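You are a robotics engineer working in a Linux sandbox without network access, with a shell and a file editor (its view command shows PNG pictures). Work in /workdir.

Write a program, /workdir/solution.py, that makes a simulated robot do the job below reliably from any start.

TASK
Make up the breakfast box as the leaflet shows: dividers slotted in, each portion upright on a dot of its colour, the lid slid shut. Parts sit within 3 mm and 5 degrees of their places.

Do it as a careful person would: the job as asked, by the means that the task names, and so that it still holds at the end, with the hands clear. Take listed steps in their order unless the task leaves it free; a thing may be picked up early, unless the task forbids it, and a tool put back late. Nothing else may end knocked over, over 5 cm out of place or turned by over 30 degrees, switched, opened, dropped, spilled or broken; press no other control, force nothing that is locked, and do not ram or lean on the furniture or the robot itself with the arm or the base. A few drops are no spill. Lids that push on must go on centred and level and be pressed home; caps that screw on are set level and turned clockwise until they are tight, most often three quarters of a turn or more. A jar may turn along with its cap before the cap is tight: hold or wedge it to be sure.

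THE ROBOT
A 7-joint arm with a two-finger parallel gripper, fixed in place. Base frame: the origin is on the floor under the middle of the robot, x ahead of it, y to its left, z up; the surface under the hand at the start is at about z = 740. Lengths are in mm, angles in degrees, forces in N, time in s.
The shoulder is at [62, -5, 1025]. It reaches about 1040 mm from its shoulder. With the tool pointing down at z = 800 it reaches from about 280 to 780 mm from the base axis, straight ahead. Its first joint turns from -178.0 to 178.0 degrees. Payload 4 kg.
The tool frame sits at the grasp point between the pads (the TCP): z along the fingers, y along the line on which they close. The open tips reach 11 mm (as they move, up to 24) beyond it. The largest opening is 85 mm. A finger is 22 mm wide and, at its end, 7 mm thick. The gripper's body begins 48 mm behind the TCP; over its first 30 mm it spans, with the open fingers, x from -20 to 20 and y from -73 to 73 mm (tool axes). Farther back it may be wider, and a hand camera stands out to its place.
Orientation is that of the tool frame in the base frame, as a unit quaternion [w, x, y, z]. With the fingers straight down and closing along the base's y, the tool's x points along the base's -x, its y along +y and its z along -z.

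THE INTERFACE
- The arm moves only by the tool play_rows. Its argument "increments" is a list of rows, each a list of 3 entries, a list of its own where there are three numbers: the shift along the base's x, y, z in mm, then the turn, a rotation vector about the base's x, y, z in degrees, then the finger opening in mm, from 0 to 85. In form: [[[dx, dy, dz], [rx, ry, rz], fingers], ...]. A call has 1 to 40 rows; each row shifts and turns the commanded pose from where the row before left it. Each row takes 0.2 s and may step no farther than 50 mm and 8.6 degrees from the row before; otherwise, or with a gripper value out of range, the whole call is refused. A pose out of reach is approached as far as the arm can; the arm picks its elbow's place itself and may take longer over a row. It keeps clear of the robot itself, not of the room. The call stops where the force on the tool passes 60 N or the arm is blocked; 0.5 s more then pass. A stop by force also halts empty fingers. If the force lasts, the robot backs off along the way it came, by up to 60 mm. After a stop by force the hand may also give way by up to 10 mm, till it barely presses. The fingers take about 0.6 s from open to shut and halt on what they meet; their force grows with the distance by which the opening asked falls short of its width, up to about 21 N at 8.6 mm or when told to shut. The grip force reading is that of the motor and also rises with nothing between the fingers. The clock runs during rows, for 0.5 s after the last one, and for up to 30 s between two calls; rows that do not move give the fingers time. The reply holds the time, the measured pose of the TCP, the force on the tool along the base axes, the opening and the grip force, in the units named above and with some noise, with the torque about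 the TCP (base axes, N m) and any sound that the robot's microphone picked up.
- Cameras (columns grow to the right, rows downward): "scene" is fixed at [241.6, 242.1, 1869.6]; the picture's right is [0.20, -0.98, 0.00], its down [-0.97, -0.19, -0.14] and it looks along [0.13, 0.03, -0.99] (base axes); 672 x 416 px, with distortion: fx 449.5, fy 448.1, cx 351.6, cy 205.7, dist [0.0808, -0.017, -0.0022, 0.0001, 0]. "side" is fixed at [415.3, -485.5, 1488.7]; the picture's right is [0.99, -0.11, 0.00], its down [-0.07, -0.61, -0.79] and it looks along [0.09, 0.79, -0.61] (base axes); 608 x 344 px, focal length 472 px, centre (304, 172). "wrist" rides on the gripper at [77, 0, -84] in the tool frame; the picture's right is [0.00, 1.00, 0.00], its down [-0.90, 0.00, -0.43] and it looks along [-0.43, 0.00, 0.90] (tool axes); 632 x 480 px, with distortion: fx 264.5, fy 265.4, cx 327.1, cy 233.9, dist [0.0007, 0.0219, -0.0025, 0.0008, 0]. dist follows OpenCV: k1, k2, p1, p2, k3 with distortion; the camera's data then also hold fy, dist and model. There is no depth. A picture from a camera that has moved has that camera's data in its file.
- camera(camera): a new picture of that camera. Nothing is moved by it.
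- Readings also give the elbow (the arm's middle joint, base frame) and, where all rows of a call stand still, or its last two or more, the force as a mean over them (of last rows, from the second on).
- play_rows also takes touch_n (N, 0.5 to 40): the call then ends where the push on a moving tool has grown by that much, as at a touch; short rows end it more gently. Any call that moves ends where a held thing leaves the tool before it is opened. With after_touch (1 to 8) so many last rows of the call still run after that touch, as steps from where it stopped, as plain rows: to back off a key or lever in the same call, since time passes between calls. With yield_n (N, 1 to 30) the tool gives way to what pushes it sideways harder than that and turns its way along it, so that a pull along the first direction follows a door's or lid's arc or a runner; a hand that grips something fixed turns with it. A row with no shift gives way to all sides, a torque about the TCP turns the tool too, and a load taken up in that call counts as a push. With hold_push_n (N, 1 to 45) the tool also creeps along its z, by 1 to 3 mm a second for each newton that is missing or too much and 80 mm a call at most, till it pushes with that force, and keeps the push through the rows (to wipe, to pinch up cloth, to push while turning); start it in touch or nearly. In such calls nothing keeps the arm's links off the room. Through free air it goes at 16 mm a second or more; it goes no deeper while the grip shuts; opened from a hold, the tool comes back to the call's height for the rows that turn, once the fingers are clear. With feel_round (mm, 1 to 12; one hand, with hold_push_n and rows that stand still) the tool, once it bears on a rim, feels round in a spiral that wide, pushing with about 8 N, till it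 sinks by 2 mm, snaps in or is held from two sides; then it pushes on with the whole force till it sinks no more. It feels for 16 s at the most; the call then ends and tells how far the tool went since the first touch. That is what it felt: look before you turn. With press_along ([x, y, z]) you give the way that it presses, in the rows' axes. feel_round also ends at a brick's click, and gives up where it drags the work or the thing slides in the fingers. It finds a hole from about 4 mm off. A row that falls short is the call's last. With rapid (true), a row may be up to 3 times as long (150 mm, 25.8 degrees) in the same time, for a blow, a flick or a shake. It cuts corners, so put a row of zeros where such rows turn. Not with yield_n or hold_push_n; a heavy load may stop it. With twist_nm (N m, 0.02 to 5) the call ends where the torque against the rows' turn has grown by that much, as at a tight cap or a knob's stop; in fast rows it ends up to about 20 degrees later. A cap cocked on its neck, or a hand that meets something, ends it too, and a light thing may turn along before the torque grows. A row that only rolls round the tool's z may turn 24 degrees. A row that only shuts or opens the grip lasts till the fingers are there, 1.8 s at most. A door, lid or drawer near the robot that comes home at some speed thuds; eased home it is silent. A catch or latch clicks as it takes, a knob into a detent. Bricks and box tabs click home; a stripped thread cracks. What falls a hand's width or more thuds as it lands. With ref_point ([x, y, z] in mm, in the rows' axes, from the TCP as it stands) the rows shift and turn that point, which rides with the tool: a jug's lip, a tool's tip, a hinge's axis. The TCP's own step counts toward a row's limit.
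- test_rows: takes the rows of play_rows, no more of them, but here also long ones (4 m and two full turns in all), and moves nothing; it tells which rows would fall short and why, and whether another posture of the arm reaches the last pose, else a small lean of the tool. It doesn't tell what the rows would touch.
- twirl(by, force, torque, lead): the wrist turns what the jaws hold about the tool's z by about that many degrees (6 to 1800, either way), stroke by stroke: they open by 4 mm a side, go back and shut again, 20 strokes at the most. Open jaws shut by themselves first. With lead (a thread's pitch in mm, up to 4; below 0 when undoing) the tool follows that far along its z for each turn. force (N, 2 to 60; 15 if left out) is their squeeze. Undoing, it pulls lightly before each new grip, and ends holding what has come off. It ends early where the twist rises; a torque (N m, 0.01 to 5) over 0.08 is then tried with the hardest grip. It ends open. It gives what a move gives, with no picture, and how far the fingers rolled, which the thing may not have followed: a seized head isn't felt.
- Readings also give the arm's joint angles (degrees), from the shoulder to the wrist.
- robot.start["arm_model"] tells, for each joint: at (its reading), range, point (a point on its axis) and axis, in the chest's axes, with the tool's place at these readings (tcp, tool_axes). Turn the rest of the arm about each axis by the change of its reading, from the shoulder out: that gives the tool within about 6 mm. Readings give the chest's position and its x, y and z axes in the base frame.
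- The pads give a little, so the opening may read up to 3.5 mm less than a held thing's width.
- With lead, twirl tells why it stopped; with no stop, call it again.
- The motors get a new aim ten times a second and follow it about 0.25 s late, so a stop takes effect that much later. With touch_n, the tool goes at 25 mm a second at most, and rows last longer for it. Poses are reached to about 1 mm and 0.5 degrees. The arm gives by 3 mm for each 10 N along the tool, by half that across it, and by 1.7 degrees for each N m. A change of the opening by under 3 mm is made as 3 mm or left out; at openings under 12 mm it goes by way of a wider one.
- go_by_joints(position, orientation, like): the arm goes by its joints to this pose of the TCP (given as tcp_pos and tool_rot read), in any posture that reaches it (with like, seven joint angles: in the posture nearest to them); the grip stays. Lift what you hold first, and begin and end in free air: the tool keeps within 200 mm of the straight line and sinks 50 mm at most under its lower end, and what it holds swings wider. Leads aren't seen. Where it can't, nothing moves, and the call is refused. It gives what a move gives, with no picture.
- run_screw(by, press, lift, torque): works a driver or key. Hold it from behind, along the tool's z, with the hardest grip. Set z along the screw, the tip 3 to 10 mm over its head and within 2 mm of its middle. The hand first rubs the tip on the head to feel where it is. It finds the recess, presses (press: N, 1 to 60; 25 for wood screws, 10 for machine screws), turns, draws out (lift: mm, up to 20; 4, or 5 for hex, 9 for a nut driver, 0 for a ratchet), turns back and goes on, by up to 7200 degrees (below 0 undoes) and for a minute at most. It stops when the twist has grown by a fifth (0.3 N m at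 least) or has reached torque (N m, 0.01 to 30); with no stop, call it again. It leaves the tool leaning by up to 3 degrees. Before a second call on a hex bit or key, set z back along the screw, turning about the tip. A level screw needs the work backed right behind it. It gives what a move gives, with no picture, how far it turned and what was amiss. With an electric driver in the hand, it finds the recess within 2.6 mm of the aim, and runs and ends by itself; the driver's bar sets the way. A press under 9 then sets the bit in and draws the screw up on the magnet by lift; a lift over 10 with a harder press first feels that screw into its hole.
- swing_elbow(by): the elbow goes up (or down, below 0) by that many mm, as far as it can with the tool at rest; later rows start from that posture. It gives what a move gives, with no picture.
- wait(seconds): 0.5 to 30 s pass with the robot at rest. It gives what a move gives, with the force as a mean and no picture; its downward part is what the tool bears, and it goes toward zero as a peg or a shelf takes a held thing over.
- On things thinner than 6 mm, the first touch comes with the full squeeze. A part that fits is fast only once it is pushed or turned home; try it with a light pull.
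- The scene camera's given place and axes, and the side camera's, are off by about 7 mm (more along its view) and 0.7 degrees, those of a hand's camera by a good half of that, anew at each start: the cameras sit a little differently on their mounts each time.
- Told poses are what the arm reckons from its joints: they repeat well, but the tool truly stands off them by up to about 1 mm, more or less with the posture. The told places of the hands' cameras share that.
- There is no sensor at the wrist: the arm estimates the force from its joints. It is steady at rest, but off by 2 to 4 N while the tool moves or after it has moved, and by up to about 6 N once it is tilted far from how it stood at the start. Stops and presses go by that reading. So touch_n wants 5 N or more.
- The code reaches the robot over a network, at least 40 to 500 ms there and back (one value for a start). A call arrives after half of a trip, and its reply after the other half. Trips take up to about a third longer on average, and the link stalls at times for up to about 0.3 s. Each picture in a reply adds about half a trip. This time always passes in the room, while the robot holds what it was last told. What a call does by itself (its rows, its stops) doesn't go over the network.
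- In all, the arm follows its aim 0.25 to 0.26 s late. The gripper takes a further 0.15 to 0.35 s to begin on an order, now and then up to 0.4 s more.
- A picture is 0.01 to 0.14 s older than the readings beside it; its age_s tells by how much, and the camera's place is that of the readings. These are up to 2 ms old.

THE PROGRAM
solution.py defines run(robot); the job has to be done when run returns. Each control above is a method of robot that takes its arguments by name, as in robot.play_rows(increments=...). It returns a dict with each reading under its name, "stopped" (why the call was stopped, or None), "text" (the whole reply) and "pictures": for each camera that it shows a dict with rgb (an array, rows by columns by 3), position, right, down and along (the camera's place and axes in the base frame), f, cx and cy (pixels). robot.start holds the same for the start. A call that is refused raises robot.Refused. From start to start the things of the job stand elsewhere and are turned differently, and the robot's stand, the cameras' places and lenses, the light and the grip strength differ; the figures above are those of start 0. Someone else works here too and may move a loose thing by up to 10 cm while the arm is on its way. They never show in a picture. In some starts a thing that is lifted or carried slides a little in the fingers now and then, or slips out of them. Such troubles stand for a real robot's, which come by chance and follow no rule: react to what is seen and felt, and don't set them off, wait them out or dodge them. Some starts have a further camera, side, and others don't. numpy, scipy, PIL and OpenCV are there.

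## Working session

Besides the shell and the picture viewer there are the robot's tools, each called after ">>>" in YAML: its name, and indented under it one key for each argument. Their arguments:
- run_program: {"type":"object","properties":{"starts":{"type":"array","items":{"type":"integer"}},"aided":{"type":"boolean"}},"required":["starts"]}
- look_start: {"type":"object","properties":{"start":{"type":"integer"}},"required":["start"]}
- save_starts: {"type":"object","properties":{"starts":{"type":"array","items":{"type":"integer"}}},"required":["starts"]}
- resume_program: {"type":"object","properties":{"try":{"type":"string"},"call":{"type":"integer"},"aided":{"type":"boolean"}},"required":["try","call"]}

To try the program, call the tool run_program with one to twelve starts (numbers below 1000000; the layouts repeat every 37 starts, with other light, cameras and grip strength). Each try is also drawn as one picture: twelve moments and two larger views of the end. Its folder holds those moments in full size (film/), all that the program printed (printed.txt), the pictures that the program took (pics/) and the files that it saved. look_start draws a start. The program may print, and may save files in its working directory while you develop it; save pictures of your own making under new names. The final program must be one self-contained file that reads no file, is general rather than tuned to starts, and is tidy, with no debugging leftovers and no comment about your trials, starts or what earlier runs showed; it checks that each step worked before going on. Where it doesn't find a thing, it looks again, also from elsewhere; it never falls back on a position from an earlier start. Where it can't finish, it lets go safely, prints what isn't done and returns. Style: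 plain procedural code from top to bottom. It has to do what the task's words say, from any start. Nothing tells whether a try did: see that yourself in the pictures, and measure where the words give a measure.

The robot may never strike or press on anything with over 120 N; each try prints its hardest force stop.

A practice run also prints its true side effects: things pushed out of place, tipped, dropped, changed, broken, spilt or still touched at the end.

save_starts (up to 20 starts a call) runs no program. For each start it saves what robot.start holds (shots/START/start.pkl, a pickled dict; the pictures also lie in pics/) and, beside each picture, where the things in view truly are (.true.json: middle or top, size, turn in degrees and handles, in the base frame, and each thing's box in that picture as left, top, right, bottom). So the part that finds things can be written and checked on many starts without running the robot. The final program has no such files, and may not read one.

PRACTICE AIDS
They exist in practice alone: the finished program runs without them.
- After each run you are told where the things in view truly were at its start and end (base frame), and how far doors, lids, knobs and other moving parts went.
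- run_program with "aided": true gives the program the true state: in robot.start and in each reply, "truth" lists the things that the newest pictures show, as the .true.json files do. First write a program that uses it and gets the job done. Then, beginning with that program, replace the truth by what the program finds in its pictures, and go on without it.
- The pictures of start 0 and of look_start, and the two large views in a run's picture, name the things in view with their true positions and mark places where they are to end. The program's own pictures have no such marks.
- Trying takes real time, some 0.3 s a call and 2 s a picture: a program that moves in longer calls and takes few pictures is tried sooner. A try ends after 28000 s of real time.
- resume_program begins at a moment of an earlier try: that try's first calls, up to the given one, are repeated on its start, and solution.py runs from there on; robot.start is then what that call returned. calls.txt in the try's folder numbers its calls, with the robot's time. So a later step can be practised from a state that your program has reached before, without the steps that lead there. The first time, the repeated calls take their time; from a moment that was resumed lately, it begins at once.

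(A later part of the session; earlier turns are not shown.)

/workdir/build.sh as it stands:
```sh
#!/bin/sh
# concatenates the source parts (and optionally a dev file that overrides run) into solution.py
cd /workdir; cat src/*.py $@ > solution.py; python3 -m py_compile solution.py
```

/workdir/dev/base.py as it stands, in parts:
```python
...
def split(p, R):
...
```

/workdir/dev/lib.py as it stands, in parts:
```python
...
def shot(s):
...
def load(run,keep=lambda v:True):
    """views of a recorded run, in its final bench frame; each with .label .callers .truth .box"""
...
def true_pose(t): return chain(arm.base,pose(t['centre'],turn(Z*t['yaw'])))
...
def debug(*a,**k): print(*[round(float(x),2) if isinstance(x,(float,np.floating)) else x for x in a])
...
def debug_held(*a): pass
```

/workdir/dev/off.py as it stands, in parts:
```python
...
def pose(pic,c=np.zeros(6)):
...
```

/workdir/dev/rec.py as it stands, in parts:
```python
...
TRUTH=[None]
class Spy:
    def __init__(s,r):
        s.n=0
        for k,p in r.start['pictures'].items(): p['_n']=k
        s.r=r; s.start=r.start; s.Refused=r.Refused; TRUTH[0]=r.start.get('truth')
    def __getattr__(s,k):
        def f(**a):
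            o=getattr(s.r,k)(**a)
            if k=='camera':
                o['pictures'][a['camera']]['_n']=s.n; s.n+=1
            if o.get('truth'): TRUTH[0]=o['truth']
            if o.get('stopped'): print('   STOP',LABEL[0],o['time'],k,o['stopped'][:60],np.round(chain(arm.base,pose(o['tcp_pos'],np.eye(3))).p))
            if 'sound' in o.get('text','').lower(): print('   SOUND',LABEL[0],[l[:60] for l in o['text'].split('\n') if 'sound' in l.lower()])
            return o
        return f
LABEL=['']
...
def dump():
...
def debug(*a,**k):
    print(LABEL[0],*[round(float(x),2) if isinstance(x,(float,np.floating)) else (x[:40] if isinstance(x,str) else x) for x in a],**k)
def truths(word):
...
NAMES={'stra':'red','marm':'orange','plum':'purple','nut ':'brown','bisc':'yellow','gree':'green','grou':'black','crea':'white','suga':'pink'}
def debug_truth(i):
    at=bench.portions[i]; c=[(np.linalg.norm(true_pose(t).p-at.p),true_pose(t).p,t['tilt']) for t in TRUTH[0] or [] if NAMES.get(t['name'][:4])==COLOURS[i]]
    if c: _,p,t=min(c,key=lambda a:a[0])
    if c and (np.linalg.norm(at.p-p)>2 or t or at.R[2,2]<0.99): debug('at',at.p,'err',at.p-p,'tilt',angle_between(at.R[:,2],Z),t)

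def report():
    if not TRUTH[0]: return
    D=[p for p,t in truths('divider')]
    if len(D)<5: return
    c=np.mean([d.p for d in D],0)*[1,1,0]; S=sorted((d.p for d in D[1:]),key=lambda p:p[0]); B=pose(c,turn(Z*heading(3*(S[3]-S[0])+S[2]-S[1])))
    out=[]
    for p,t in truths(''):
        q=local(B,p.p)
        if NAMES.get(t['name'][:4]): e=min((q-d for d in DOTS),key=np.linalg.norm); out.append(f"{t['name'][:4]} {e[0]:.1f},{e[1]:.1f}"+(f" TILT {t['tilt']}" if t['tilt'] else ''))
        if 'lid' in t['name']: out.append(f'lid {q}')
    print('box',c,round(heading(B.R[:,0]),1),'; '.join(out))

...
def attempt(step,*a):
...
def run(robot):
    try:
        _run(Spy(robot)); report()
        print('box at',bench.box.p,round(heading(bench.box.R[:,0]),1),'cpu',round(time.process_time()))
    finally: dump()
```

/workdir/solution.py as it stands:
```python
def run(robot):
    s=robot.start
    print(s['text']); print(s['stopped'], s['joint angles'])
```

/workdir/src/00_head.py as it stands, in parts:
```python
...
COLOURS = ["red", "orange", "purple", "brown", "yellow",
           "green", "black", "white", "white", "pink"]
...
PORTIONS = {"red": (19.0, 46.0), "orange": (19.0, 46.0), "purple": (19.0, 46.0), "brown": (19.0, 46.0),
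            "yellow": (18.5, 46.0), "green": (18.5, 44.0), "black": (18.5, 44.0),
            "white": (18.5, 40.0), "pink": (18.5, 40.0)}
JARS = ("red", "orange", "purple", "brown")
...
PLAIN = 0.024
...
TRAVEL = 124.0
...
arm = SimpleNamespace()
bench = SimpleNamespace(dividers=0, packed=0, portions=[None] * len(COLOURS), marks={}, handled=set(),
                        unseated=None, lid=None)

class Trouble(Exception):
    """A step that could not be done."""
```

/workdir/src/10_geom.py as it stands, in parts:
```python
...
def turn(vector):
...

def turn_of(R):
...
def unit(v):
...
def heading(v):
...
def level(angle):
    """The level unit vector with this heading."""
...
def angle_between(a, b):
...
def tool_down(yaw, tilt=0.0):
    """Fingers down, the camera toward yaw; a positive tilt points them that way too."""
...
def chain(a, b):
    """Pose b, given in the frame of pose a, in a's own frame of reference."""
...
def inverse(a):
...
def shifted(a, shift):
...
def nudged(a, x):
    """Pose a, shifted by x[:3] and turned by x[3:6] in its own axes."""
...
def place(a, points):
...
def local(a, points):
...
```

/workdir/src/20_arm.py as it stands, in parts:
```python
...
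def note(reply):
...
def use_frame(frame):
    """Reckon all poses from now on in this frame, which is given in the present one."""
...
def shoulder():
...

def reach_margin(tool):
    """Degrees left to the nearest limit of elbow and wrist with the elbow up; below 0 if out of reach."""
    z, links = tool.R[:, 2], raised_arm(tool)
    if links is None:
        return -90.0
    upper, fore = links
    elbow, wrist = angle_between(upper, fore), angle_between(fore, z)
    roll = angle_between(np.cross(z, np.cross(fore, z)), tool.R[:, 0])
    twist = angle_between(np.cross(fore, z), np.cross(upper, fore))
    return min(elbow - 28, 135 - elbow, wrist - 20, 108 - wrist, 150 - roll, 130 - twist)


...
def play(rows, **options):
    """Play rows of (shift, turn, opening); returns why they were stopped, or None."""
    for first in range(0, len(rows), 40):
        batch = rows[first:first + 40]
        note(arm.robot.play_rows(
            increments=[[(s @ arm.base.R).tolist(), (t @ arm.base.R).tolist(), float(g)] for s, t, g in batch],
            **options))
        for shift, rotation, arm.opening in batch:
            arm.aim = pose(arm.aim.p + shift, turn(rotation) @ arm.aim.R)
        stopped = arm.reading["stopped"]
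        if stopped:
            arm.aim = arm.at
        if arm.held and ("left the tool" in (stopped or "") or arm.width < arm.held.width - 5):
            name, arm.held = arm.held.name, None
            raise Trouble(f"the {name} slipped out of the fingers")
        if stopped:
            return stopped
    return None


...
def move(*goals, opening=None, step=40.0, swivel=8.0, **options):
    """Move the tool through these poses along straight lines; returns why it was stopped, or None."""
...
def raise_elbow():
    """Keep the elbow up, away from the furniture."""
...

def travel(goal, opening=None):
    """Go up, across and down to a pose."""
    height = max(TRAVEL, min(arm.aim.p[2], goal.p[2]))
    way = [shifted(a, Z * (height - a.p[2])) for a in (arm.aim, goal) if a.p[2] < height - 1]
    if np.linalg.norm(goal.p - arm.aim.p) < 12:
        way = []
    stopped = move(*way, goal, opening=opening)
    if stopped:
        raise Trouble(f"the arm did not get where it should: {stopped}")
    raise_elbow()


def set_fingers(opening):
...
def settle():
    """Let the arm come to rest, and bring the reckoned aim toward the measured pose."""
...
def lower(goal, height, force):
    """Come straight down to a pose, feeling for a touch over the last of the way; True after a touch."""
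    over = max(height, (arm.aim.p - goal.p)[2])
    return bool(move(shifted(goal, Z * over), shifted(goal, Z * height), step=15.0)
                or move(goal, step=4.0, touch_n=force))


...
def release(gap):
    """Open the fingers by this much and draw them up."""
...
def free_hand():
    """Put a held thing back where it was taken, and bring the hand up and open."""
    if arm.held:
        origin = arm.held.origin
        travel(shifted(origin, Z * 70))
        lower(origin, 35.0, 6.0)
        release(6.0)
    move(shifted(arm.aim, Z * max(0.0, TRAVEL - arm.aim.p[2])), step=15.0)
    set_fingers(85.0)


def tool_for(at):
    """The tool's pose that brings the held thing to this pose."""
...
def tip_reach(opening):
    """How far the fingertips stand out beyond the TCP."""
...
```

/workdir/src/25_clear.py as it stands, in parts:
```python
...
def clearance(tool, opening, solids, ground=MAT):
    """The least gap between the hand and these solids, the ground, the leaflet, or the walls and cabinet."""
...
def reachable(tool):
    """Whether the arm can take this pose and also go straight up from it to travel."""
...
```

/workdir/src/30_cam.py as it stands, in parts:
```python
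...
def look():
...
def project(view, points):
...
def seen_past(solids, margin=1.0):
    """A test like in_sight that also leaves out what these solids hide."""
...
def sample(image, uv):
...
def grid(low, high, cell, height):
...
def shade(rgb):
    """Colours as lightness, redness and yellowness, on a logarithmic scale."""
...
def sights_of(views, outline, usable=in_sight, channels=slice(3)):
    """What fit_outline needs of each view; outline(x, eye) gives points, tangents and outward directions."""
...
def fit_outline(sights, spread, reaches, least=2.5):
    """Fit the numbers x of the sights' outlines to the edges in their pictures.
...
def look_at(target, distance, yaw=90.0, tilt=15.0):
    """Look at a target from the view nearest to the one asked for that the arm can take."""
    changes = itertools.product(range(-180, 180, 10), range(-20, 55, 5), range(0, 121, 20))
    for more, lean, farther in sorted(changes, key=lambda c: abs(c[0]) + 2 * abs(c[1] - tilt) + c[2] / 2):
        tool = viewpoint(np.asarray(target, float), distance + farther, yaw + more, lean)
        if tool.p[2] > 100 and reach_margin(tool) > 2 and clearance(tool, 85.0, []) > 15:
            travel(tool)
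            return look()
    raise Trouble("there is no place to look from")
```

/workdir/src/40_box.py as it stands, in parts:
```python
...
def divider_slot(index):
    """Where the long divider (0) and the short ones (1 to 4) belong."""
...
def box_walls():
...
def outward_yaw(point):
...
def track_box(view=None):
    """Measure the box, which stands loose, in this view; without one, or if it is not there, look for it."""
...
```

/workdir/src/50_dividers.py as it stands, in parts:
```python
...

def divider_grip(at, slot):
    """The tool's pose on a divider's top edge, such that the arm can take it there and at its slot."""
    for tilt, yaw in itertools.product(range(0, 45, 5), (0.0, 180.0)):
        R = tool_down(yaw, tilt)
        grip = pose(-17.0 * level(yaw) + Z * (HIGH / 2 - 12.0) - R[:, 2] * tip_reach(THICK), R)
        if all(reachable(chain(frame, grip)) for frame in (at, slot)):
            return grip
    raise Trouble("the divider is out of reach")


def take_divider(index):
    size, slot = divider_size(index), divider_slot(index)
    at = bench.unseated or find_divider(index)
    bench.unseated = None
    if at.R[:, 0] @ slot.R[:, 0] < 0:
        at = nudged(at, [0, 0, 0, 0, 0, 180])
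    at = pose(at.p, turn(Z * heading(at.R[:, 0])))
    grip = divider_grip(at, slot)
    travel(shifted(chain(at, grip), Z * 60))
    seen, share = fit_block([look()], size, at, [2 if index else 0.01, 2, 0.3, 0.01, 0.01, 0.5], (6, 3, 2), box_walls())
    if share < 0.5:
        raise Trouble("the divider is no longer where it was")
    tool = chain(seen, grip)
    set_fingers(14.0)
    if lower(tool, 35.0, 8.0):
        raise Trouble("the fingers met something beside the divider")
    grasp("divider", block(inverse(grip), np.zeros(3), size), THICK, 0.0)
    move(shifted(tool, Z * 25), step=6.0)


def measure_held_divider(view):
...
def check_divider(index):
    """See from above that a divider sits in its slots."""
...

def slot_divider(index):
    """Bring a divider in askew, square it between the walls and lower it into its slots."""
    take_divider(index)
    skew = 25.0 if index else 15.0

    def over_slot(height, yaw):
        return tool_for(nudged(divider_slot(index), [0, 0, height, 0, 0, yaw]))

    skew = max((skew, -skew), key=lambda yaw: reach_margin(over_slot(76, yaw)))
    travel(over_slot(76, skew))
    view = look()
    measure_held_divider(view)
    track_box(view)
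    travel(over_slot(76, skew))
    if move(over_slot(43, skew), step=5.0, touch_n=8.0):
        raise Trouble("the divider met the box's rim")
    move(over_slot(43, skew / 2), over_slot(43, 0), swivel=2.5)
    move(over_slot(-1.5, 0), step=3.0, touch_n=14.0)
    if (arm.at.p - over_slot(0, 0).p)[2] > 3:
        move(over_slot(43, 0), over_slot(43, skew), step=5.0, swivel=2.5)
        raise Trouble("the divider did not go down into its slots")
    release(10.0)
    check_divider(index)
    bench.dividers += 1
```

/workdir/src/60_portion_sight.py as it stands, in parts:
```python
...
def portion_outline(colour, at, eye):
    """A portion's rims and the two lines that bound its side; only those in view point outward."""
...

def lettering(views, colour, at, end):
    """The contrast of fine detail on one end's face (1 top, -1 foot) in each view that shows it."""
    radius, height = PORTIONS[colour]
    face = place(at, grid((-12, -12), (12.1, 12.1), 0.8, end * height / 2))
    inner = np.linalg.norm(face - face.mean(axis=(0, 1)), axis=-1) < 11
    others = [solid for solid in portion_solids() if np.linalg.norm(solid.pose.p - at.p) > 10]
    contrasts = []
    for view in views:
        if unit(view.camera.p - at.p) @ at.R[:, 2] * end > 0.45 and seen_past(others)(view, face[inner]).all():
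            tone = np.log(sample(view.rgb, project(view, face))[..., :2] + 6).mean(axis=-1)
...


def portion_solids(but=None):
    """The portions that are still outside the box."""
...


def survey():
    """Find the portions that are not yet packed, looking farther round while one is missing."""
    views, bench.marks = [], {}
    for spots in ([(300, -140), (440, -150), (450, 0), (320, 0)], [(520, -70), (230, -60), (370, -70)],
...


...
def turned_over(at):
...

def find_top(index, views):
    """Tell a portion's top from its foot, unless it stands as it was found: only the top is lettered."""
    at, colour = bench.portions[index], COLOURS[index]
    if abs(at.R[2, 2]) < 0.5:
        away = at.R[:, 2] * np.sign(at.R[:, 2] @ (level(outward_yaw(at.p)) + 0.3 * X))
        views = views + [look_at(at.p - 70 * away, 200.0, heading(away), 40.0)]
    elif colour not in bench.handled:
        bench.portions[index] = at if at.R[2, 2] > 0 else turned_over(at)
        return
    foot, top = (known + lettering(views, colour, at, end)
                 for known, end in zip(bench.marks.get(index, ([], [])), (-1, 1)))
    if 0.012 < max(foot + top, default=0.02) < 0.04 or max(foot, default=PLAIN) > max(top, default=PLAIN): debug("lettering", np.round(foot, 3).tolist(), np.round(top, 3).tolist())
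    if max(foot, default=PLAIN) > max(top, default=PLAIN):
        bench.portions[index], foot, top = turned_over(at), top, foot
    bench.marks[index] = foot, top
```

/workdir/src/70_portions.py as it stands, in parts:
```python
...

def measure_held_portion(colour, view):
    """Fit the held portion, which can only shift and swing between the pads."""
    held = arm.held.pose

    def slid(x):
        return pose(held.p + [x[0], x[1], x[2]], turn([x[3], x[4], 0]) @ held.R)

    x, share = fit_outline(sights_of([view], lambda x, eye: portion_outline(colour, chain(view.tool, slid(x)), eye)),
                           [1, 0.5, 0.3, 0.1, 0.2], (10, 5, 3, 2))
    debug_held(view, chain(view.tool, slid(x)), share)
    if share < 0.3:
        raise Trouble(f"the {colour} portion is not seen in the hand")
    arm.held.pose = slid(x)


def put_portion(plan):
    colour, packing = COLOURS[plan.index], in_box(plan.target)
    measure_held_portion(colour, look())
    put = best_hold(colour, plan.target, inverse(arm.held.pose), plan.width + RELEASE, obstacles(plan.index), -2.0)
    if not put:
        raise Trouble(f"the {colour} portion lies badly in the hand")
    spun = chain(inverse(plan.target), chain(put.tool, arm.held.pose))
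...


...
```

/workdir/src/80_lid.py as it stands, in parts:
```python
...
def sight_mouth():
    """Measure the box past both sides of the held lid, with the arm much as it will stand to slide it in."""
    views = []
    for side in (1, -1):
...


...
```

```bash
cd /workdir && cp -r src src_bak1 && python3 - <<'E'
import re
def sub(path, old, new, count=1):
    s=open(path).read(); assert old in s, (path, old[:60]); open(path,'w').write(s.replace(old,new,count))

A='src/20_arm.py'
sub(A,'''def reach_margin(tool):
    """Degrees left to the nearest limit of elbow and wrist with the elbow up; below 0 if out of reach."""''',
'''def reach_margin(tool, least_bend=2.0):
    """Degrees left to the nearest limit of elbow and wrist with the elbow up; below 0 if out of reach.

    The wrist has to stay bent downward: where it passes through straight, it flips.
    """''')
sub(A,'''    twist = angle_between(np.cross(fore, z), np.cross(upper, fore))
    return min(elbow - 28, 135 - elbow, wrist - 20, 108 - wrist, 150 - roll, 130 - twist)''',
'''    bend = math.degrees(math.atan2(np.cross(fore, z) @ unit(np.cross(upper, fore)), fore @ z))
    return min(elbow - 28, 135 - elbow, wrist - 20, 108 - wrist, 150 - roll, bend - least_bend)''')
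sub(A,'''        stopped = arm.reading["stopped"]
        if stopped:
            arm.aim = arm.at
''','''        stopped, error = arm.reading["stopped"], chain(inverse(arm.aim), arm.at)
        debug_lag(error)
        if np.linalg.norm(error.p) > 7 + 0.3 * np.linalg.norm(arm.force) or np.linalg.norm(turn_of(error.R)) > 5:
            stopped = stopped or "it fell short"
        if stopped:
            arm.aim = arm.at
''')
sub(A,'''def travel(goal, opening=None):
    """Go up, across and down to a pose."""
    height = max(TRAVEL, min(arm.aim.p[2], goal.p[2]))
    way = [shifted(a, Z * (height - a.p[2])) for a in (arm.aim, goal) if a.p[2] < height - 1]
    if np.linalg.norm(goal.p - arm.aim.p) < 12:
        way = []
    stopped = move(*way, goal, opening=opening)
    if stopped:
        raise Trouble(f"the arm did not get where it should: {stopped}")
    raise_elbow()
''','''def unwind():
    """High over the table, take up the usual posture again: elbow up, wrist bent down and not rolled."""
    move(shifted(arm.aim, Z * max(0.0, 200 - arm.aim.p[2])), step=20.0)
    ahead = heading(np.array([150.0, -120.0, 0.0]) - shoulder())
    tool = pose(shoulder() * [1, 1, 0] + 540 * level(ahead) + Z * 300, tool_down(ahead, 15.0))
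    move(pose(tool.p, tool_down(heading(arm.aim.R[:, 0]))))
    raise_elbow()
    told = chain(inverse(arm.base), tool)
    x, y, z, w = Rotation.from_matrix(told.R).as_quat()
    note(arm.robot.go_by_joints(position=told.p.tolist(), orientation=[w, x, y, z],
                                like=[heading(told.p - arm.shoulder), 10, 0, 95, 0, 60, 0]))
    arm.aim = arm.at


def travel(goal, opening=None):
    """Go up, across and down to a pose, and get there in the usual posture."""
    for again in (True, False):
        height = max(TRAVEL, min(arm.aim.p[2], goal.p[2]))
        way = [shifted(a, Z * (height - a.p[2])) for a in (arm.aim, goal) if a.p[2] < height - 1]
        if np.linalg.norm(goal.p - arm.aim.p) < 12:
            way = []
        stopped = move(*way, goal, opening=opening)
        if not stopped and arm.reading["joint angles"][5] > 0:
            return raise_elbow()
        debug("unwind", stopped, arm.reading["joint angles"])
        if again:
            unwind()
    raise Trouble(f"the arm did not get where it should: {stopped or 'its wrist flipped'}")
''')
sub(A,'''feeling for a touch over the last of the way; True after a touch."""
    over = max(height, (arm.aim.p - goal.p)[2])
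    return bool(move(shifted(goal, Z * over), shifted(goal, Z * height), step=15.0)
                or move(goal, step=4.0, touch_n=force))''','''feeling for a touch over the last of the way; True if kept from it."""
    over = max(height, (arm.aim.p - goal.p)[2])
    stopped = (move(shifted(goal, Z * over), shifted(goal, Z * height), step=15.0)
               or move(goal, step=4.0, touch_n=force))
    return bool(stopped) and (arm.at.p - goal.p)[2] > 2.0''')
sub('src/30_cam.py','reach_margin(tool) > 2 and','reach_margin(tool, 20.0) > 2 and')

S='src/60_portion_sight.py'
s=open(S).read()
i=s.index('def lettering('); j=s.index('def portion_solids(')
s=s[:i]+'''def lettering(views, colour, at, end, usable):
    """The contrast of fine detail on one end's face (1 top, -1 foot) in each view that shows it."""
    face = place(at, grid((-12, -12), (12.1, 12.1), 0.8, end * PORTIONS[colour][1] / 2))
    inner = np.linalg.norm(face - face.mean(axis=(0, 1)), axis=-1) < 11
    contrasts = []
    for view in views:
        if unit(view.camera.p - at.p) @ at.R[:, 2] * end > 0.45 and usable(view, face[inner]).all():
            tone = np.log(sample(view.rgb, project(view, face))[..., :2] + 6).mean(axis=-1)
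            detail = cv2.GaussianBlur(tone, (0, 0), 0.7) - cv2.GaussianBlur(tone, (0, 0), 2.5)
            contrasts.append(float(detail[inner].std()))
    return contrasts


def label_height(views, colour, at, usable):
    """How far the label on a portion's side lies from its middle toward its top; 0 if no view shows it."""
    heights = np.arange(-16.0, 16.1, 0.5)
    ink = np.zeros(len(heights))
    for view in views:
        eye = local(at, view.camera.p)
        arc = [PORTIONS[colour][0] * level(heading(eye) + angle) for angle in np.arange(-50, 50.1, 2.0)]
        side = place(at, arc + heights[:, None, None] * Z)
        seen = usable(view, side).all(axis=0)
        if abs(unit(eye)[2]) < 0.9 and seen.sum() > 20:
            light = shade(sample(view.rgb, project(view, side[:, seen])))[..., 0]
            ink += (np.percentile(light, 70, axis=1) if colour in JARS
                    else np.abs(light - gaussian_filter1d(light, 3.0, axis=1)).mean(axis=1))
    ink = np.maximum(ink - np.percentile(ink, [15, 90]).mean(), 0)
    return float(ink @ heights / (ink.sum() + 1e-9))


'''+s[j:]
i=s.index('def find_top(')
s=s[:i]+'''def find_top(index, views):
    """Tell a portion's top from its foot, unless it stands as it was found.

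    The label on its side lies nearer to the foot, and only the top is lettered.
    """
    at, colour = bench.portions[index], COLOURS[index]
    if abs(at.R[2, 2]) < 0.5:
        away = at.R[:, 2] * np.sign(at.R[:, 2] @ (level(outward_yaw(at.p)) + 0.3 * X))
        views = views + [look_at(at.p - 70 * away, 200.0, heading(away), 40.0)]
    elif colour not in bench.handled:
        bench.portions[index] = at if at.R[2, 2] > 0 else turned_over(at)
        return
    usable = seen_past(portion_solids(index))
    faces = [end * np.clip(2.5 * math.log(contrast / PLAIN + 1e-3), -1, 1)
             for end in (1, -1) for contrast in lettering(views, colour, at, end, usable)]
    debug("top", np.round(faces, 1), label_height(views, colour, at, usable))
    if 2 * sum(faces) / (len(faces) + 0.5) < label_height(views, colour, at, usable):
        bench.portions[index] = turned_over(at)


'''
open(S,'w').write(s)
sub(S,'views, bench.marks = [], {}','views = []')
sub('src/00_head.py','''portions=[None] * len(COLOURS), marks={}, handled=set(),
                        unseated=None, lid=None)''','''portions=[None] * len(COLOURS), handled=set(), unseated=None, lid=None)''')
E
cat >> dev/rec.py <<'E'
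def debug_lag(error):
    if not arm.reading['stopped'] and (np.linalg.norm(error.p)>4 or np.linalg.norm(turn_of(error.R))>2): debug('lag',arm.reading['time'],error.p,turn_of(error.R),arm.force)
E
echo "def debug_lag(*a): pass" >> dev/lib.py
cat > dev/t37.py <<'E'
exec(open('/workdir/dev/lib.py').read())
for r in ('024_start33','024_start6'):
    V=load(r,lambda v:'put_portion' in v.callers[:2]); 
    for k,v in enumerate(V):
        if v.rgb is None: continue
        colour=v.held.name.split()[0]; held=v.held.pose; down=-v.tool.R[2]
        t=min((np.linalg.norm(true_pose(t).p-chain(v.tool,held).p),true_pose(t).p) for t in v.truth)[1]
        out=[]
        for drop in (0,2,4,6):
            h=shifted(held,down*drop)
            slid=lambda x: pose(h.p+x[:3],turn([x[3],x[4],0])@h.R)
            x,share=fit_outline(sights_of([v],lambda x,eye:portion_outline(colour,chain(v.tool,slid(x)),eye)),[1,0.5,0.3,0.1,0.2],(4,3,2))
            out.append(f'{share:.2f} {(slid(x).p-held.p).round(1)}')
        slid=lambda x: pose(held.p+x[:3],turn([x[3],x[4],0])@held.R)
        x,share=fit_outline(sights_of([v],lambda x,eye:portion_outline(colour,chain(v.tool,slid(x)),eye)),[3,0.7,3,0.1,1],(10,7,5,3,2))
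        print(v.label,round(angle_between(v.tool.R[:,2],-Z)),'true',(local(v.tool,t)-held.p).round(1),' | '.join(out),'FREE',round(share,2),x[[0,1,2,4]].round(1))
E
python3 dev/t37.py | sed 's/  */ /g; s/\[ /[/g; s/ \]/]/g'
```

```text
p0 0 true [-0.7 -0.1 -0.2] 0.61 [-0. 0.3 0.1] | 0.56 [-1.3 0.6 1.8] | 0.39 [-1.8 -0.1 3.9] | 0.24 [-0.1 0.1 6.] FREE 0.52 [-3.5 0.5 3.5 -0.8]
p0 0 true [-0.8 0.6 -0.8] 0.67 [-0. 0.6 0.2] | 0.62 [-1.3 0.4 1.8] | 0.38 [-1.5 0.2 4.] | 0.29 [-0.1 0.5 6.] FREE 0.54 [-2.7 0.6 2.6 -0.5]
p0 0 true [0.8 -0.2 -0.4] 0.62 [0. 0.2 0.1] | 0.51 [-1.6 0.1 1.7] | 0.38 [-1.9 -0.1 3.9] | 0.25 [0.6 0.1 6.] FREE 0.54 [-4.9 -0.1 4.3 1.6]
p1 0 true [-1.6 0.5 -1.8] 0.66 [-1.3 0.4 -0.2] | 0.54 [-2.2 0.4 1.9] | 0.23 [0.5 -0.1 4.1] | 0.21 [0.3 0.2 6.1] FREE 0.55 [-2.4 0.7 0.2 -1.5]
p1 0 true [1.3 -0.6 2.3] 0.51 [-0.9 0.2 -0.1] | 0.77 [0.8 0.3 2.2] | 0.67 [-0.3 0.2 3.8] | 0.52 [-1.2 0.3 5.9] FREE 0.55 [-0.3 0.6 3.3 -0.9]
p2 5 true [0.4 -0.7 -1.2] 0.71 [-0.2 0.8 -0.] | 0.51 [-1.2 0.8 1.8] | 0.26 [-0.4 0.8 4.] | 0.38 [1.8 0.5 6.] FREE 0.48 [-2.9 0.9 2.3 -1.8]
p2 5 true [0.8 -0.3 2.7] 0.46 [-1. 0.4 -0.] | 0.41 [0.9 0.1 2.2] | 0.64 [0.1 0. 4.1] | 0.56 [-1.2 0.3 5.7] FREE 0.58 [-4.4 -0.2 7.8 0.5]
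p3 35 true [3.1 -0.6 -2.9] 0.54 [-0.6 0.8 -0.1] | 0.27 [1.1 -0.4 1.6] | 0.33 [0.5 0.3 3.2] | 0.30 [3.6 0.8 4.9] FREE 0.5 [-0.4 0.8 -0. 1.]
p3 55 true [1.6 -0.1 -1.9] 0.52 [0.1 0.1 -0.1] | 0.52 [-0.5 0.1 1.1] | 0.42 [-3.2 -0.1 2.3] | 0.44 [-4.5 -0. 3.4] FREE 0.72 [0.6 0.1 -0.5 1.3]
p0 15 true [-0.5 0. 2.] 0.52 [0.6 -0.1 0.2] | 0.59 [-0.6 0.2 2.] | 0.61 [-2. 0.3 3.7] | 0.52 [-2.8 0.1 5.7] FREE 0.64 [-1.1 0.2 2.5 -0.5]
p0 15 true [0.1 -0.9 2.4] 0.53 [-0.2 0.1 0.1] | 0.67 [-1.3 0.1 1.9] | 0.60 [-2.4 -0.3 3.7] | 0.51 [-3.3 -0.4 5.7] FREE 0.66 [-1. 0.1 1.6 0.1]
p1 15 true [-1.5 0. 0.5] 0.68 [-1.1 0.2 0.] | 0.54 [-1.9 0.1 1.6] | 0.32 [0.6 0. 3.9] | 0.23 [0.8 -0. 5.8] FREE 0.6 [-2.3 -0.3 1. 0.9]
p1 15 true [-0.8 0.4 0.6] 0.81 [0.3 0.1 0.1] | 0.58 [-0.6 0.2 1.6] | 0.33 [-0.8 -0.2 3.8] | 0.24 [1.5 -0.3 5.7] FREE 0.41 [-1.7 -0.6 2.1 -0.]
p2 15 true [-0.4 0.2 0.8] 0.53 [-0.6 0.3 0.2] | 0.20 [0.5 0.2 1.9] | 0.40 [1.7 -0.4 3.9] | 0.43 [1.9 0.5 5.8] FREE 0.68 [-2. 0.2 1.3 0.2]
p2 15 true [-0.6 -0.6 0.8] 0.68 [-0.8 0.2 0.] | 0.16 [0.3 0.2 2.] | 0.39 [1.7 -0.2 4.] | 0.28 [2.1 0. 5.8] FREE 0.71 [-1.1 0.2 0.5 0.2]
p2 45 true [-1.3 -0.1 1.4] 0.53 [-0.2 0.1 0.2] | 0.66 [-1. 0.2 1.4] | 0.54 [-2. 0.2 2.8] | 0.33 [-3. 0.2 4.2] FREE 0.58 [-1.1 0.2 1.4 -0.6]
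p2 45 true [-0.3 0.7 0.5] 0.48 [-0.3 0.2 0.2] | 0.40 [-0.5 0. 1.5] | 0.12 [3.1 0.1 2.9] | 0.11 [5. 0.1 4.3] FREE 0.63 [-1.5 0.1 2.7 -0.1]
p2 15 true [0.9 -1.3 0.7] 0.45 [0.4 0.4 0.2] | 0.62 [-0.6 0.4 1.9] | 0.52 [-2.3 0.2 3.6] | 0.46 [-2.4 0.1 5.7] FREE 0.61 [-0.3 0.5 1.6 0.]
p2 15 true [1.2 -1.1 0.7] 0.63 [0.4 0. 0.2] | 0.52 [-0.8 -0.1 1.7] | 0.58 [-1.9 -0.7 3.7] | 0.38 [-1.5 0.1 5.7] FREE 0.6 [-0.2 -0.3 0.9 0.5]
p3 15 true [0.9 0.3 0.8] 0.44 [-0.6 0.2 0.] | 0.67 [-1.3 0.3 1.7] | 0.28 [1.9 0.2 3.9] | 0.31 [1.3 0.2 5.8] FREE 0.5 [-3. 0.3 3.1 0.4]
p3 15 true [0.9 0.1 0.9] 0.64 [0.3 0.2 0.2] | 0.74 [-0.5 0.1 1.8] | 0.31 [0.7 -0. 3.8] | 0.28 [1.1 0.2 5.8] FREE 0.46 [-4.1 0.9 4.3 -0.5]
p4 15 true [-0.8 0.1 1.] 0.81 [-0.8 0.3 0.2] | 0.85 [-1.8 0.2 1.5] | 0.21 [0.3 0.1 3.8] | 0.22 [1.4 0.2 5.8] FREE 0.81 [-1.3 0.3 0.8 0.]
p4 15 true [1. 0.2 0.5] 0.78 [-0. -0.1 0.1] | 0.70 [-1. -0.1 1.6] | 0.52 [-1.1 -0.2 3.8] | 0.33 [2.1 0. 5.8] FREE 0.76 [0.3 -0.1 0.2 -1.7]
p5 30 true [0. -1.3 1.8] 0.72 [1. 0.4 -0.] | 0.42 [-0.4 -0. 1.6] | 0.35 [-0.8 0.1 3.5] | 0.38 [-1.8 -0. 5.3] FREE 0.72 [1.3 0.4 -0.4 -0.1]
p5 30 true [-0.3 -1. 1.7] 0.69 [0.1 0.1 -0.2] | 0.44 [-0.7 0. 1.7] | 0.43 [-1.7 -0. 3.4] | 0.38 [-2.6 -0. 5.2] FREE 0.69 [0.5 0.1 -0.7 -0.1]
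p5 0 true [-0.4 0.2 1.9] 0.73 [0.2 0.2 0.2] | 0.81 [-0.8 0.3 1.9] | 0.57 [-1.7 0.1 3.7] | 0.36 [-2.2 0.2 5.9] FREE 0.8 [-0.5 0.3 1.4 0.3]
p5 0 true [1.2 0.7 1.] 0.67 [-0. 0.1 0.1] | 0.73 [-1. 0.1 1.9] | 0.50 [-2.1 -0. 3.7] | 0.39 [-2.4 0.1 5.9] FREE 0.78 [-0.6 0.1 1.3 0.4]
p6 10 true [0.1 -1.2 0.8] 0.68 [-0.2 0.3 0.1] | 0.63 [-1.3 0. 1.8] | 0.38 [-2. -0.1 3.8] | 0.41 [-2.5 -0.3 5.8] FREE 0.66 [-0.4 0.3 0.4 0.]
p6 10 true [0.5 -0.5 1.1] 0.72 [-0. 0.1 0.1] | 0.64 [-1.1 -0. 1.7] | 0.37 [-1.7 0. 3.8] | 0.38 [-2.5 0.1 5.8] FREE 0.72 [0.7 0.1 -0.5 -1.3]
p6 0 true [-0.5 -1. 1.2] 0.68 [-0.4 0.3 0.1] | 0.77 [-1.3 0.2 1.8] | 0.49 [-2.2 0.2 3.7] | 0.26 [0.4 0.1 6.] FREE 0.76 [-0.9 0.3 1.1 0.3]
p6 0 true [0.6 -1. 0.5] 0.75 [0.1 0.1 0.1] | 0.68 [-1. 0. 1.8] | 0.33 [-1.6 0.1 3.8] | 0.42 [-2.2 0.4 5.9] FREE 0.74 [-0.4 0.1 1.1 0.5]
p7 0 true [-1.1 -0.1 1.] 0.77 [-1. 0.1 0.] | 0.67 [-2. 0.1 1.7] | 0.49 [-2.2 -0. 3.9] | 0.49 [1.3 0.4 6.1] FREE 0.75 [-1.3 0.1 0.5 0.2]
p7 0 true [-0. -0.2 0.7] 0.65 [0.1 -0. 0.1] | 0.49 [-0.6 -0.2 1.9] | 0.51 [-1.2 -0.2 4.] | 0.45 [-2.2 -0.1 5.9] FREE 0.75 [0.6 0.1 -0.4 -1.3]
p8 5 true [1.1 1. 1.2] 0.61 [0.1 0.5 0.1] | 0.46 [-0.8 0.3 1.8] | 0.52 [-1.2 0.1 3.9] | 0.32 [-0.1 0.3 5.9] FREE 0.78 [0.2 0.4 0.1 -1.4]
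p8 5 true [-0.5 -0.7 1.5] 0.63 [-0.2 0. 0.1] | 0.54 [-1.1 -0.1 1.7] | 0.46 [-1.3 -0.3 3.9] | 0.25 [-0.1 -0.2 5.9] FREE 0.65 [0.1 0.1 -0.1 -0.9]
p9 0 true [-0.7 -1.2 1.3] 0.72 [0.2 -0.1 0.1] | 0.70 [-1. -0.1 1.8] | 0.47 [-1.3 0. 3.9] | 0.44 [-2.1 0.1 5.9] FREE 0.81 [-0. -0.1 0.3 -1.]
p9 0 true [-0.3 -0.3 1.7] 0.72 [-0.3 0.2 0.1] | 0.63 [-1.4 0.1 1.7] | 0.39 [-1.5 -0. 3.9] | 0.26 [0.5 0. 6.] FREE 0.71 [-0.1 0.1 -0.1 -1.]
```

```bash
cd /workdir && python3 - <<'E'
def sub(path, old, new, count=1):
    s=open(path).read(); assert old in s, (path, old[:60]); open(path,'w').write(s.replace(old,new,count))
D='src/50_dividers.py'
s=open(D).read()
i=s.index('def slot_divider(')
s=s[:i]+'''def level_divider(index):
    """Press the held divider on the box's rim: that levels it in the fingers, and tells how deep it sits in them."""
    x, y = (INNER + WALL / 2) * ((-1, 0) if index else (0, -1))
    rest = pose(place(bench.box, [x, y, RIM + HIGH / 2]), divider_slot(index).R)
    travel(tool_for(shifted(rest, Z * 30)))
    if move(tool_for(shifted(rest, -Z * 6)), step=2.5, touch_n=14.0):
        settle()
        now = chain(arm.at, arm.held.pose)
        debug("levelled", now.p - rest.p, arm.force)
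        arm.held.pose = chain(inverse(arm.at), pose([*now.p[:2], rest.p[2]], turn(Z * heading(now.R[:, 0]))))
    move(shifted(arm.aim, Z * 25), step=6.0)


def lower_divider(index):
    """Bring the held divider in askew, square it between the walls and lower it; returns whether it went down."""
    def over_slot(height, yaw):
        return tool_for(nudged(divider_slot(index), [0, 0, height, 0, 0, yaw]))

    skew = 25.0 if index else 15.0
    skew = max((skew, -skew), key=lambda yaw: reach_margin(over_slot(76, yaw)))
    travel(over_slot(76, skew))
    view = look()
    measure_held_divider(view)
    track_box(view)
    travel(over_slot(76, skew))
    if not move(over_slot(48, skew), step=5.0, touch_n=8.0):
        move(over_slot(48, skew / 2), over_slot(48, 0), swivel=2.5)
        move(over_slot(-1.5, 0), step=3.0, touch_n=14.0)
        if (arm.at.p - over_slot(0, 0).p)[2] < 3:
            return True
        move(over_slot(48, 0), over_slot(48, skew), step=5.0, swivel=2.5)
    move(over_slot(76, skew), step=5.0)
    track_box(look())
    return False


def slot_divider(index):
    take_divider(index)
    for _ in range(4):
        if lower_divider(index):
            release(10.0)
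            check_divider(index)
            bench.dividers += 1
            return
        level_divider(index)
    raise Trouble("the divider does not go down into its slots")
'''
open(D,'w').write(s)
sub(D,'''    for tilt, yaw in itertools.product(range(0, 45, 5), (0.0, 180.0)):
        R = tool_down(yaw, tilt)
        grip = pose(-17.0 * level(yaw) + Z * (HIGH / 2 - 12.0) - R[:, 2] * tip_reach(THICK), R)
        if all(reachable(chain(frame, grip)) for frame in (at, slot)):
            return grip
''','''    for tilt, yaw, depth in itertools.product(range(0, 45, 5), (0.0, 180.0), range(18, 7, -1)):
        R = tool_down(yaw, tilt)
        tip = -aside * level(yaw) + Z * (HIGH / 2 - depth + 11 * math.sin(math.radians(tilt)) * (depth > 13))
        grip = pose(tip - R[:, 2] * tip_reach(THICK), R)
        if all(reachable(chain(frame, grip)) and clearance(chain(frame, grip), 14.0, box_walls()) > 4 for frame in (at, slot)):
            return grip
''')
sub(D,'def divider_grip(at, slot):','def divider_grip(at, slot, aside):')
sub(D,'divider_grip(at, slot)\n','divider_grip(at, slot, 17.0 if index else 0.0)\n')
sub('src/20_arm.py','lower(origin, 35.0, 6.0)','lower(origin, 35.0, 10.0)')
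P='src/70_portions.py'
s=open(P).read()
i=s.index('def measure_held_portion('); j=s.index('def put_portion(')
s=s[:i]+'''def measure_held_portion(colour, view):
    """Fit the held portion. It may have slid down between the pads, as the hand stands now or as it first stood."""
    def fitted(start, swing, reaches, doubt):
        def slid(x):
            return pose(start.p + x[:3], turn([x[3], x[4], 0]) @ start.R)

        x, share = fit_outline(sights_of([view], lambda x, eye: portion_outline(colour, chain(view.tool, slid(x)), eye)),
                               [0.8, 0.5, 0.3, 0.1, swing], reaches)
        return share - doubt, slid(x)

    fits = [fitted(arm.held.pose, 0.2, (6, 4, 3, 2), 0.0)]
    fits += [fitted(shifted(arm.held.pose, -drop * tool.R[2]), 0.5, (4, 3, 2), 0.12)
             for tool in (view.tool, arm.held.origin) for drop in (3.0, 6.0, 9.0)]
    share, held = max(fits, key=lambda fit: fit[0])
    debug_held(view, chain(view.tool, held), share)
    if share < 0.25:
        raise Trouble(f"the {colour} portion is not seen in the hand")
    arm.held.pose = held


'''+s[j:]
open(P,'w').write(s)
E
cat > dev/t38.py <<'E'
exec(open('/workdir/dev/lib.py').read())
# divider grips over all layouts
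for s in range(37):
    d,things,B=shot(s); use_frame(B); bench.box=pose(np.zeros(3),np.eye(3)); out=[]
    for i,t in enumerate(things[:5]):
        at=true_pose(t); slot=divider_slot(i)
        if at.R[:,0]@slot.R[:,0]<0: at=nudged(at,[0,0,0,0,0,180])
        try:
            g=divider_grip(at,slot,17.0 if i else 0.0); tip=g.p+g.R[:,2]*tip_reach(4)
            x, y = (INNER + WALL / 2) * ((-1, 0) if i else (0, -1)); rest=pose([x,y,RIM+17],slot.R)
            out.append(f"{17-tip[2]:.0f}/{angle_between(g.R[:,2],-Z):.0f}/{reach_margin(chain(rest,g)):.0f}")
        except Trouble: out.append('X')
    print(s,*out,end=' | ')
E
python3 dev/t38.py
```

```text
0 10/0/36 18/0/35 18/0/35 18/0/35 18/0/35 | 1 10/0/31 18/0/42 18/0/42 18/0/42 18/0/42 | 2 10/0/24 18/0/30 18/0/30 18/0/30 18/0/30 | 3 10/0/38 17/5/31 18/0/22 18/0/22 18/0/22 | 4 11/0/42 18/0/20 18/0/20 18/0/20 18/0/20 | 5 10/0/40 15/15/33 16/10/24 18/0/1 18/0/1 | 6 10/0/31 16/10/23 17/5/12 18/0/-4 18/0/-4 | 7 10/0/38 17/5/31 18/0/22 18/0/22 18/0/22 | 8 10/0/36 18/0/35 18/0/35 18/0/35 18/0/35 | 9 10/0/38 17/5/31 18/0/22 18/0/22 18/0/22 | 10 10/0/37 18/0/30 18/0/30 18/0/30 18/0/30 | 11 11/0/42 18/0/20 18/0/20 18/0/20 18/0/20 | 12 10/0/40 15/15/33 16/10/24 18/0/1 18/0/1 | 13 10/0/31 18/0/42 18/0/42 18/0/42 18/0/42 | 14 10/0/31 18/0/42 18/0/42 18/0/42 18/0/42 | 15 11/0/42 18/0/20 18/0/20 18/0/20 18/0/20 | 16 10/0/36 18/0/35 18/0/35 18/0/35 18/0/35 | 17 10/0/24 18/0/32 18/0/32 18/0/32 18/0/32 | 18 10/0/37 18/0/30 18/0/30 18/0/30 18/0/30 | 19 11/0/42 18/0/20 18/0/20 18/0/20 18/0/20 | 20 10/0/24 18/0/29 18/0/29 18/0/29 18/0/29 | 21 10/0/38 17/5/31 18/0/22 18/0/22 18/0/22 | 22 10/0/38 17/5/31 18/0/22 18/0/22 18/0/22 | 23 11/0/42 18/0/20 18/0/20 18/0/20 18/0/20 | 24 11/0/30 18/0/39 18/0/39 18/0/39 18/0/39 | 25 10/0/40 15/15/33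 16/10/24 18/0/1 18/0/1 | 26 10/0/36 18/0/35 18/0/35 18/0/35 18/0/35 | 27 10/0/37 18/0/30 18/0/30 18/0/30 18/0/30 | 28 10/0/38 17/5/31 18/0/22 18/0/22 18/0/22 | 29 10/0/37 18/0/30 18/0/30 18/0/30 18/0/30 | 30 10/0/33 18/0/36 18/0/36 18/0/36 18/0/36 | 31 10/0/30 18/0/37 18/0/37 18/0/37 18/0/37 | 32 10/0/37 18/0/30 18/0/30 18/0/30 18/0/30 | 33 10/0/31 18/0/42 18/0/42 18/0/42 18/0/42 | 34 11/0/42 18/0/20 18/0/20 18/0/20 18/0/20 | 35 10/0/42 18/0/25 18/0/25 18/0/25 18/0/25 | 36 11/0/42 18/0/20 18/0/20 18/0/20 18/0/20 | 
```

```bash
cd /workdir && python3 - <<'E'
def sub(path, old, new, count=1):
    s=open(path).read(); assert old in s, (path, old[:60]); open(path,'w').write(s.replace(old,new,count))
D='src/50_dividers.py'
s=open(D).read()
i=s.index('def divider_grip('); j=s.index('def take_divider(')
s=s[:i]+'''def divider_grip(at, slot, aside):
    """The tool's pose on a divider's top edge, this far from its middle and as deep as the box's walls allow."""
    for tilt, yaw, depth in itertools.product(range(0, 45, 5), (0.0, 180.0), range(18, 7, -1)):
        R = tool_down(yaw, tilt)
        tip = -aside * level(yaw) + Z * (HIGH / 2 - depth + 11 * abs(R[0, 2]))
        grip = pose(tip - R[:, 2] * tip_reach(THICK), R)
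        tools = [chain(frame, grip) for frame in (at, slot)]
        if all(reachable(tool) and clearance(tool, 12.0, box_walls()) > 2.5 for tool in tools):
            return grip
    raise Trouble("the divider is out of reach")


'''+s[j:]
open(D,'w').write(s)
sub(D,'set_fingers(14.0)','set_fingers(12.0)')
E
python3 dev/t38.py | cut -c1-400
cat > dev/mkresume.py <<'E'
"""python3 dev/mkresume.py RUN TIME: writes dev/_state.py with the program's state at that robot time"""
import sys,pickle,glob,base64
run,t=sys.argv[1],float(sys.argv[2])
d=pickle.load(open(glob.glob(f'/workdir/runs/{run}*')[0]+'/views.pkl','rb'))
v=[v for v in d['views'] if v['time']<=t][-1]
a={k:d['arm'][k] for k in ('base','shoulder','camera_error','gain','mount')}; a['mounts']=[a['mount']]*30; a['held']=v['held']
b=dict(box=v['box'],portions=v['portions'],packed=v['packed'],dividers=v['dividers'],lid=v['lid'])
open('/workdir/dev/_state.py','w').write(f'''
import base64
def restore(robot,held=False):
    robot.start.setdefault('pictures',{{}})
    a,b=pickle.loads(base64.b64decode({base64.b64encode(pickle.dumps((a,b)))!r}))
    vars(arm).update(a); vars(bench).update(b); arm.robot=Spy(robot); note(robot.start); arm.aim=arm.at; arm.opening=arm.width
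    if not held: arm.held=None
    else: arm.opening=max(0.0,arm.width-10)
''')
print(v['label'],v['callers'],v['time'],v['held'] and v['held'].name)
E
python3 dev/mkresume.py 024_start33 637
cat > dev/r1.py <<'E'
def run(robot):
    restore(robot); bench.handled.add('brown'); LABEL[0]='r'
    try:
        free_hand(); print(arm.reading['joint angles'])
        print(attempt(pack,3), attempt(pack,4), attempt(pack,5)); report()
    finally: dump()
E
./build.sh dev/rec.py dev/_state.py dev/r1.py
```

```text
0 12/0/35 18/0/35 18/0/35 18/0/35 18/0/35 | 1 12/0/31 18/0/42 18/0/42 18/0/42 18/0/42 | 2 12/0/23 18/0/30 18/0/30 18/0/30 18/0/30 | 3 12/0/38 17/5/31 18/0/22 18/0/22 18/0/22 | 4 12/0/42 18/0/20 18/0/20 18/0/20 18/0/20 | 5 12/0/40 15/15/33 16/10/24 18/0/1 18/0/1 | 6 12/0/31 16/10/23 17/5/12 18/0/-4 18/0/-4 | 7 12/0/38 17/5/31 18/0/22 18/0/22 18/0/22 | 8 12/0/36 18/0/35 18/0/35 18/0/35 18/0/35 | 9 1
p3 ['look', 'take_portion', 'pack', 'attempt', 'attempt'] 631.2 None
```

>>> resume_program:
  try: "024_start33"
  call: 346
  aided: true

```text
start 33: the program ran to its end; ended at 1233 s after 328 calls; force stops 0; side effects: none; picture: runs/029_start33/film.png
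truly, at the start (base frame, mm): long divider middle [300.0, 385.0, 770.0], turned -45.0 degrees; short divider middle [69.0, 653.0, 770.0], turned 45.0 degrees; short divider middle [98.0, 623.0, 770.0], turned 45.0 degrees; short divider middle [128.0, 593.0, 770.0], turned 45.0 degrees; short divider middle [158.0, 564.0, 770.0], turned 45.0 degrees; strawberry jam jar middle [482.0, 87.0, 772.0], turned 29.0 degrees; marmalade jar middle [609.0, 121.0, 772.0], turned 170.0 degrees; plum jam jar middle [649.0, 40.0, 763.0], turned 113.0 degrees; nut spread jar middle [596.0, -13.0, 759.0], turned 46.0 degrees; biscuit roll middle [549.0, 189.0, 772.0], turned 139.0 degrees; green tea tin middle [772.0, 151.0, 759.0], turned 36.0 degrees; ground coffee tin middle [628.0, 271.0, 771.0], turned -103.0 degrees; creamer tub middle [503.0, 262.0, 769.0], turned 13.0 degrees; creamer tub middle [426.0, 121.0, 769.0], turned 87.0 degrees; sugar drum middle [454.0, 28.0, 769.0], turned -39.0 degrees; sliding lid middle [233.0, 318.0, 760.0], turned -45.0 degrees
truly, at the end (base frame, mm): long divider middle [371.0, 455.0, 772.0], turned -45.0 degrees; short divider middle [302.0, 522.0, 772.0], turned 45.0 degrees; short divider middle [438.0, 387.0, 772.0], turned 45.0 degrees; short divider middle [393.0, 432.0, 772.0], turned 45.0 degrees; short divider middle [348.0, 477.0, 772.0], turned 45.0 degrees; strawberry jam jar middle [302.0, 566.0, 778.0], turned -89.0 degrees; marmalade jar middle [347.0, 522.0, 778.0], turned 34.0 degrees; plum jam jar middle [393.0, 476.0, 778.0], turned -146.0 degrees; nut spread jar middle [438.0, 432.0, 778.0], turned 175.0 degrees; biscuit roll middle [484.0, 385.0, 778.0], turned 4.0 degrees; green tea tin middle [256.0, 523.0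, 777.0], turned 56.0 degrees; ground coffee tin middle [628.0, 271.0, 771.0], turned -103.0 degrees; creamer tub middle [503.0, 262.0, 769.0], turned 13.0 degrees; creamer tub middle [426.0, 121.0, 769.0], turned 87.0 degrees; sugar drum middle [454.0, 28.0, 769.0], turned -39.0 degrees; sliding lid middle [233.0, 318.0, 760.0], turned -45.0 degrees
[48.7, 86.0, 118.3, 95.4, 97.1, -117.5, -175.2]
p3 unwind None [70.6, 72.8, 111.3, 120.7, 101.8, -92.1, -114.9]
Trouble: it found no way there; nothing moved
p3 unwind None [73.4, 43.7, 83.7, 120.4, 117.3, -54.4, -127.6]
p3 top [-1. -1.] 0.0
p3 at [ 372.1 -139.6   17. ] err [ 1.8 -0.3 -0.2] tilt 180.0 180
p3 set [0.4 0.6 0.4] [-0.5 -0.5  4.2]
p3 top [1.] -5.26
p3 at [383.4   1.7  13. ] err [ 1.3  0.3 -0.2] tilt 90.0 90
p3 held brown  0.45 [0.3 0.4 0.3] [-0.  0. -0.] true-seen [ 0.4 -0.9 -0.2]
p3 top [1.] -5.72
p3 at [ 377.5 -135.2   13. ] err [ 1.6 -0.1 -0.2] tilt 90.0 90
p3 hover 0.55 0.52 [-0.7 -0.2 -0. ] room 1.47 tilt 45.0
p3 held brown  0.54 [-1.3  0.2  2.3] [-0.  -0.3 -0. ] true-seen [ 2.8 -1.3 -2.7]
p3 top [1. 1.] 0.0
p4 check 0.77 0.45 [ 1.6 -0.8  0. ]
p5 top [-1.] 3.93
p5 at [499.6  69.3   3.5] err [ 1.5 -0.1 -0.7] tilt 90.0 90
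p5 top [1.] -2.95
p5 at [348.  -87.   12.5] err [ 1.8  0.  -0.7] tilt 90.0 90
p5 top [1. 1.] 0.0
p5 at [385.3   6.3  16. ] err [ 2.4 -0.  -0.2] tilt 0.0 0
   STOP p5 1156.5 play_rows stopped in row 5: the held thing left the tool; the commande [384.   5.  69.]
Trouble: the green portion slipped out of the fingers
   STOP p5 1157.4 play_rows stopped in row 1: the held thing left the tool; the commande [383.   5.  79.]
p5 top [1. 1.] 0.0
p5 at [385.7   5.5  16. ] err [ 2.2 -0.2 -0.2] tilt 0.0 0
p5 held green  0.49 [1.  0.5 3.2] [ 0.  -0.7  0. ] true-seen [-0.4 -1.1 -0.2]
p5 set [-0.9  0.  -0.1] [ 1.1 -1.3  2.7]
True True True
box [-0.5 -0.3  0. ] 0.2 stra 1.0,-1.2; marm -0.1,-0.7; plum 1.0,-0.9; nut  -0.1,-0.4; bisc 1.6,-1.3; gree -1.4,-0.1; grou 184.1,19.3; crea 101.8,-11.2; crea 146.6,-165.5; suga 232.0,-211.7; lid [  -1.2 -193.7    5.2]
```

```bash
cd /workdir && python3 - <<'E'
s=open('dev/rec.py').read()
s=s.replace("class Spy:","import builtins\nDBG=open('debug.txt','w')\ndef dprint(*a,**k): builtins.print(*a,file=DBG,flush=True,**k)\ndef print(*a):\n    dprint(*a)\n    builtins.print(LABEL[0],*a)\nclass Spy:",1)
s=s.replace("print('   STOP'","dprint('   STOP'").replace("print('   SOUND'","dprint('   SOUND'").replace("    print(LABEL[0],*[round","    dprint(LABEL[0],*[round")
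s=s.replace("""    print('box',c,round(heading(B.R[:,0]),1),'; '.join(out))""","""    dprint('box',c,round(heading(B.R[:,0]),1),'; '.join(out))""")
s=s.replace("print('box at'","dprint('box at'")
s=s.replace("def debug_truth(i):\n","def debug_truth(i):\n    if not TRUTH[0]: return\n")
open('dev/rec.py','w').write(s)
E
./build.sh dev/rec.py
```

```text
(no output)
```

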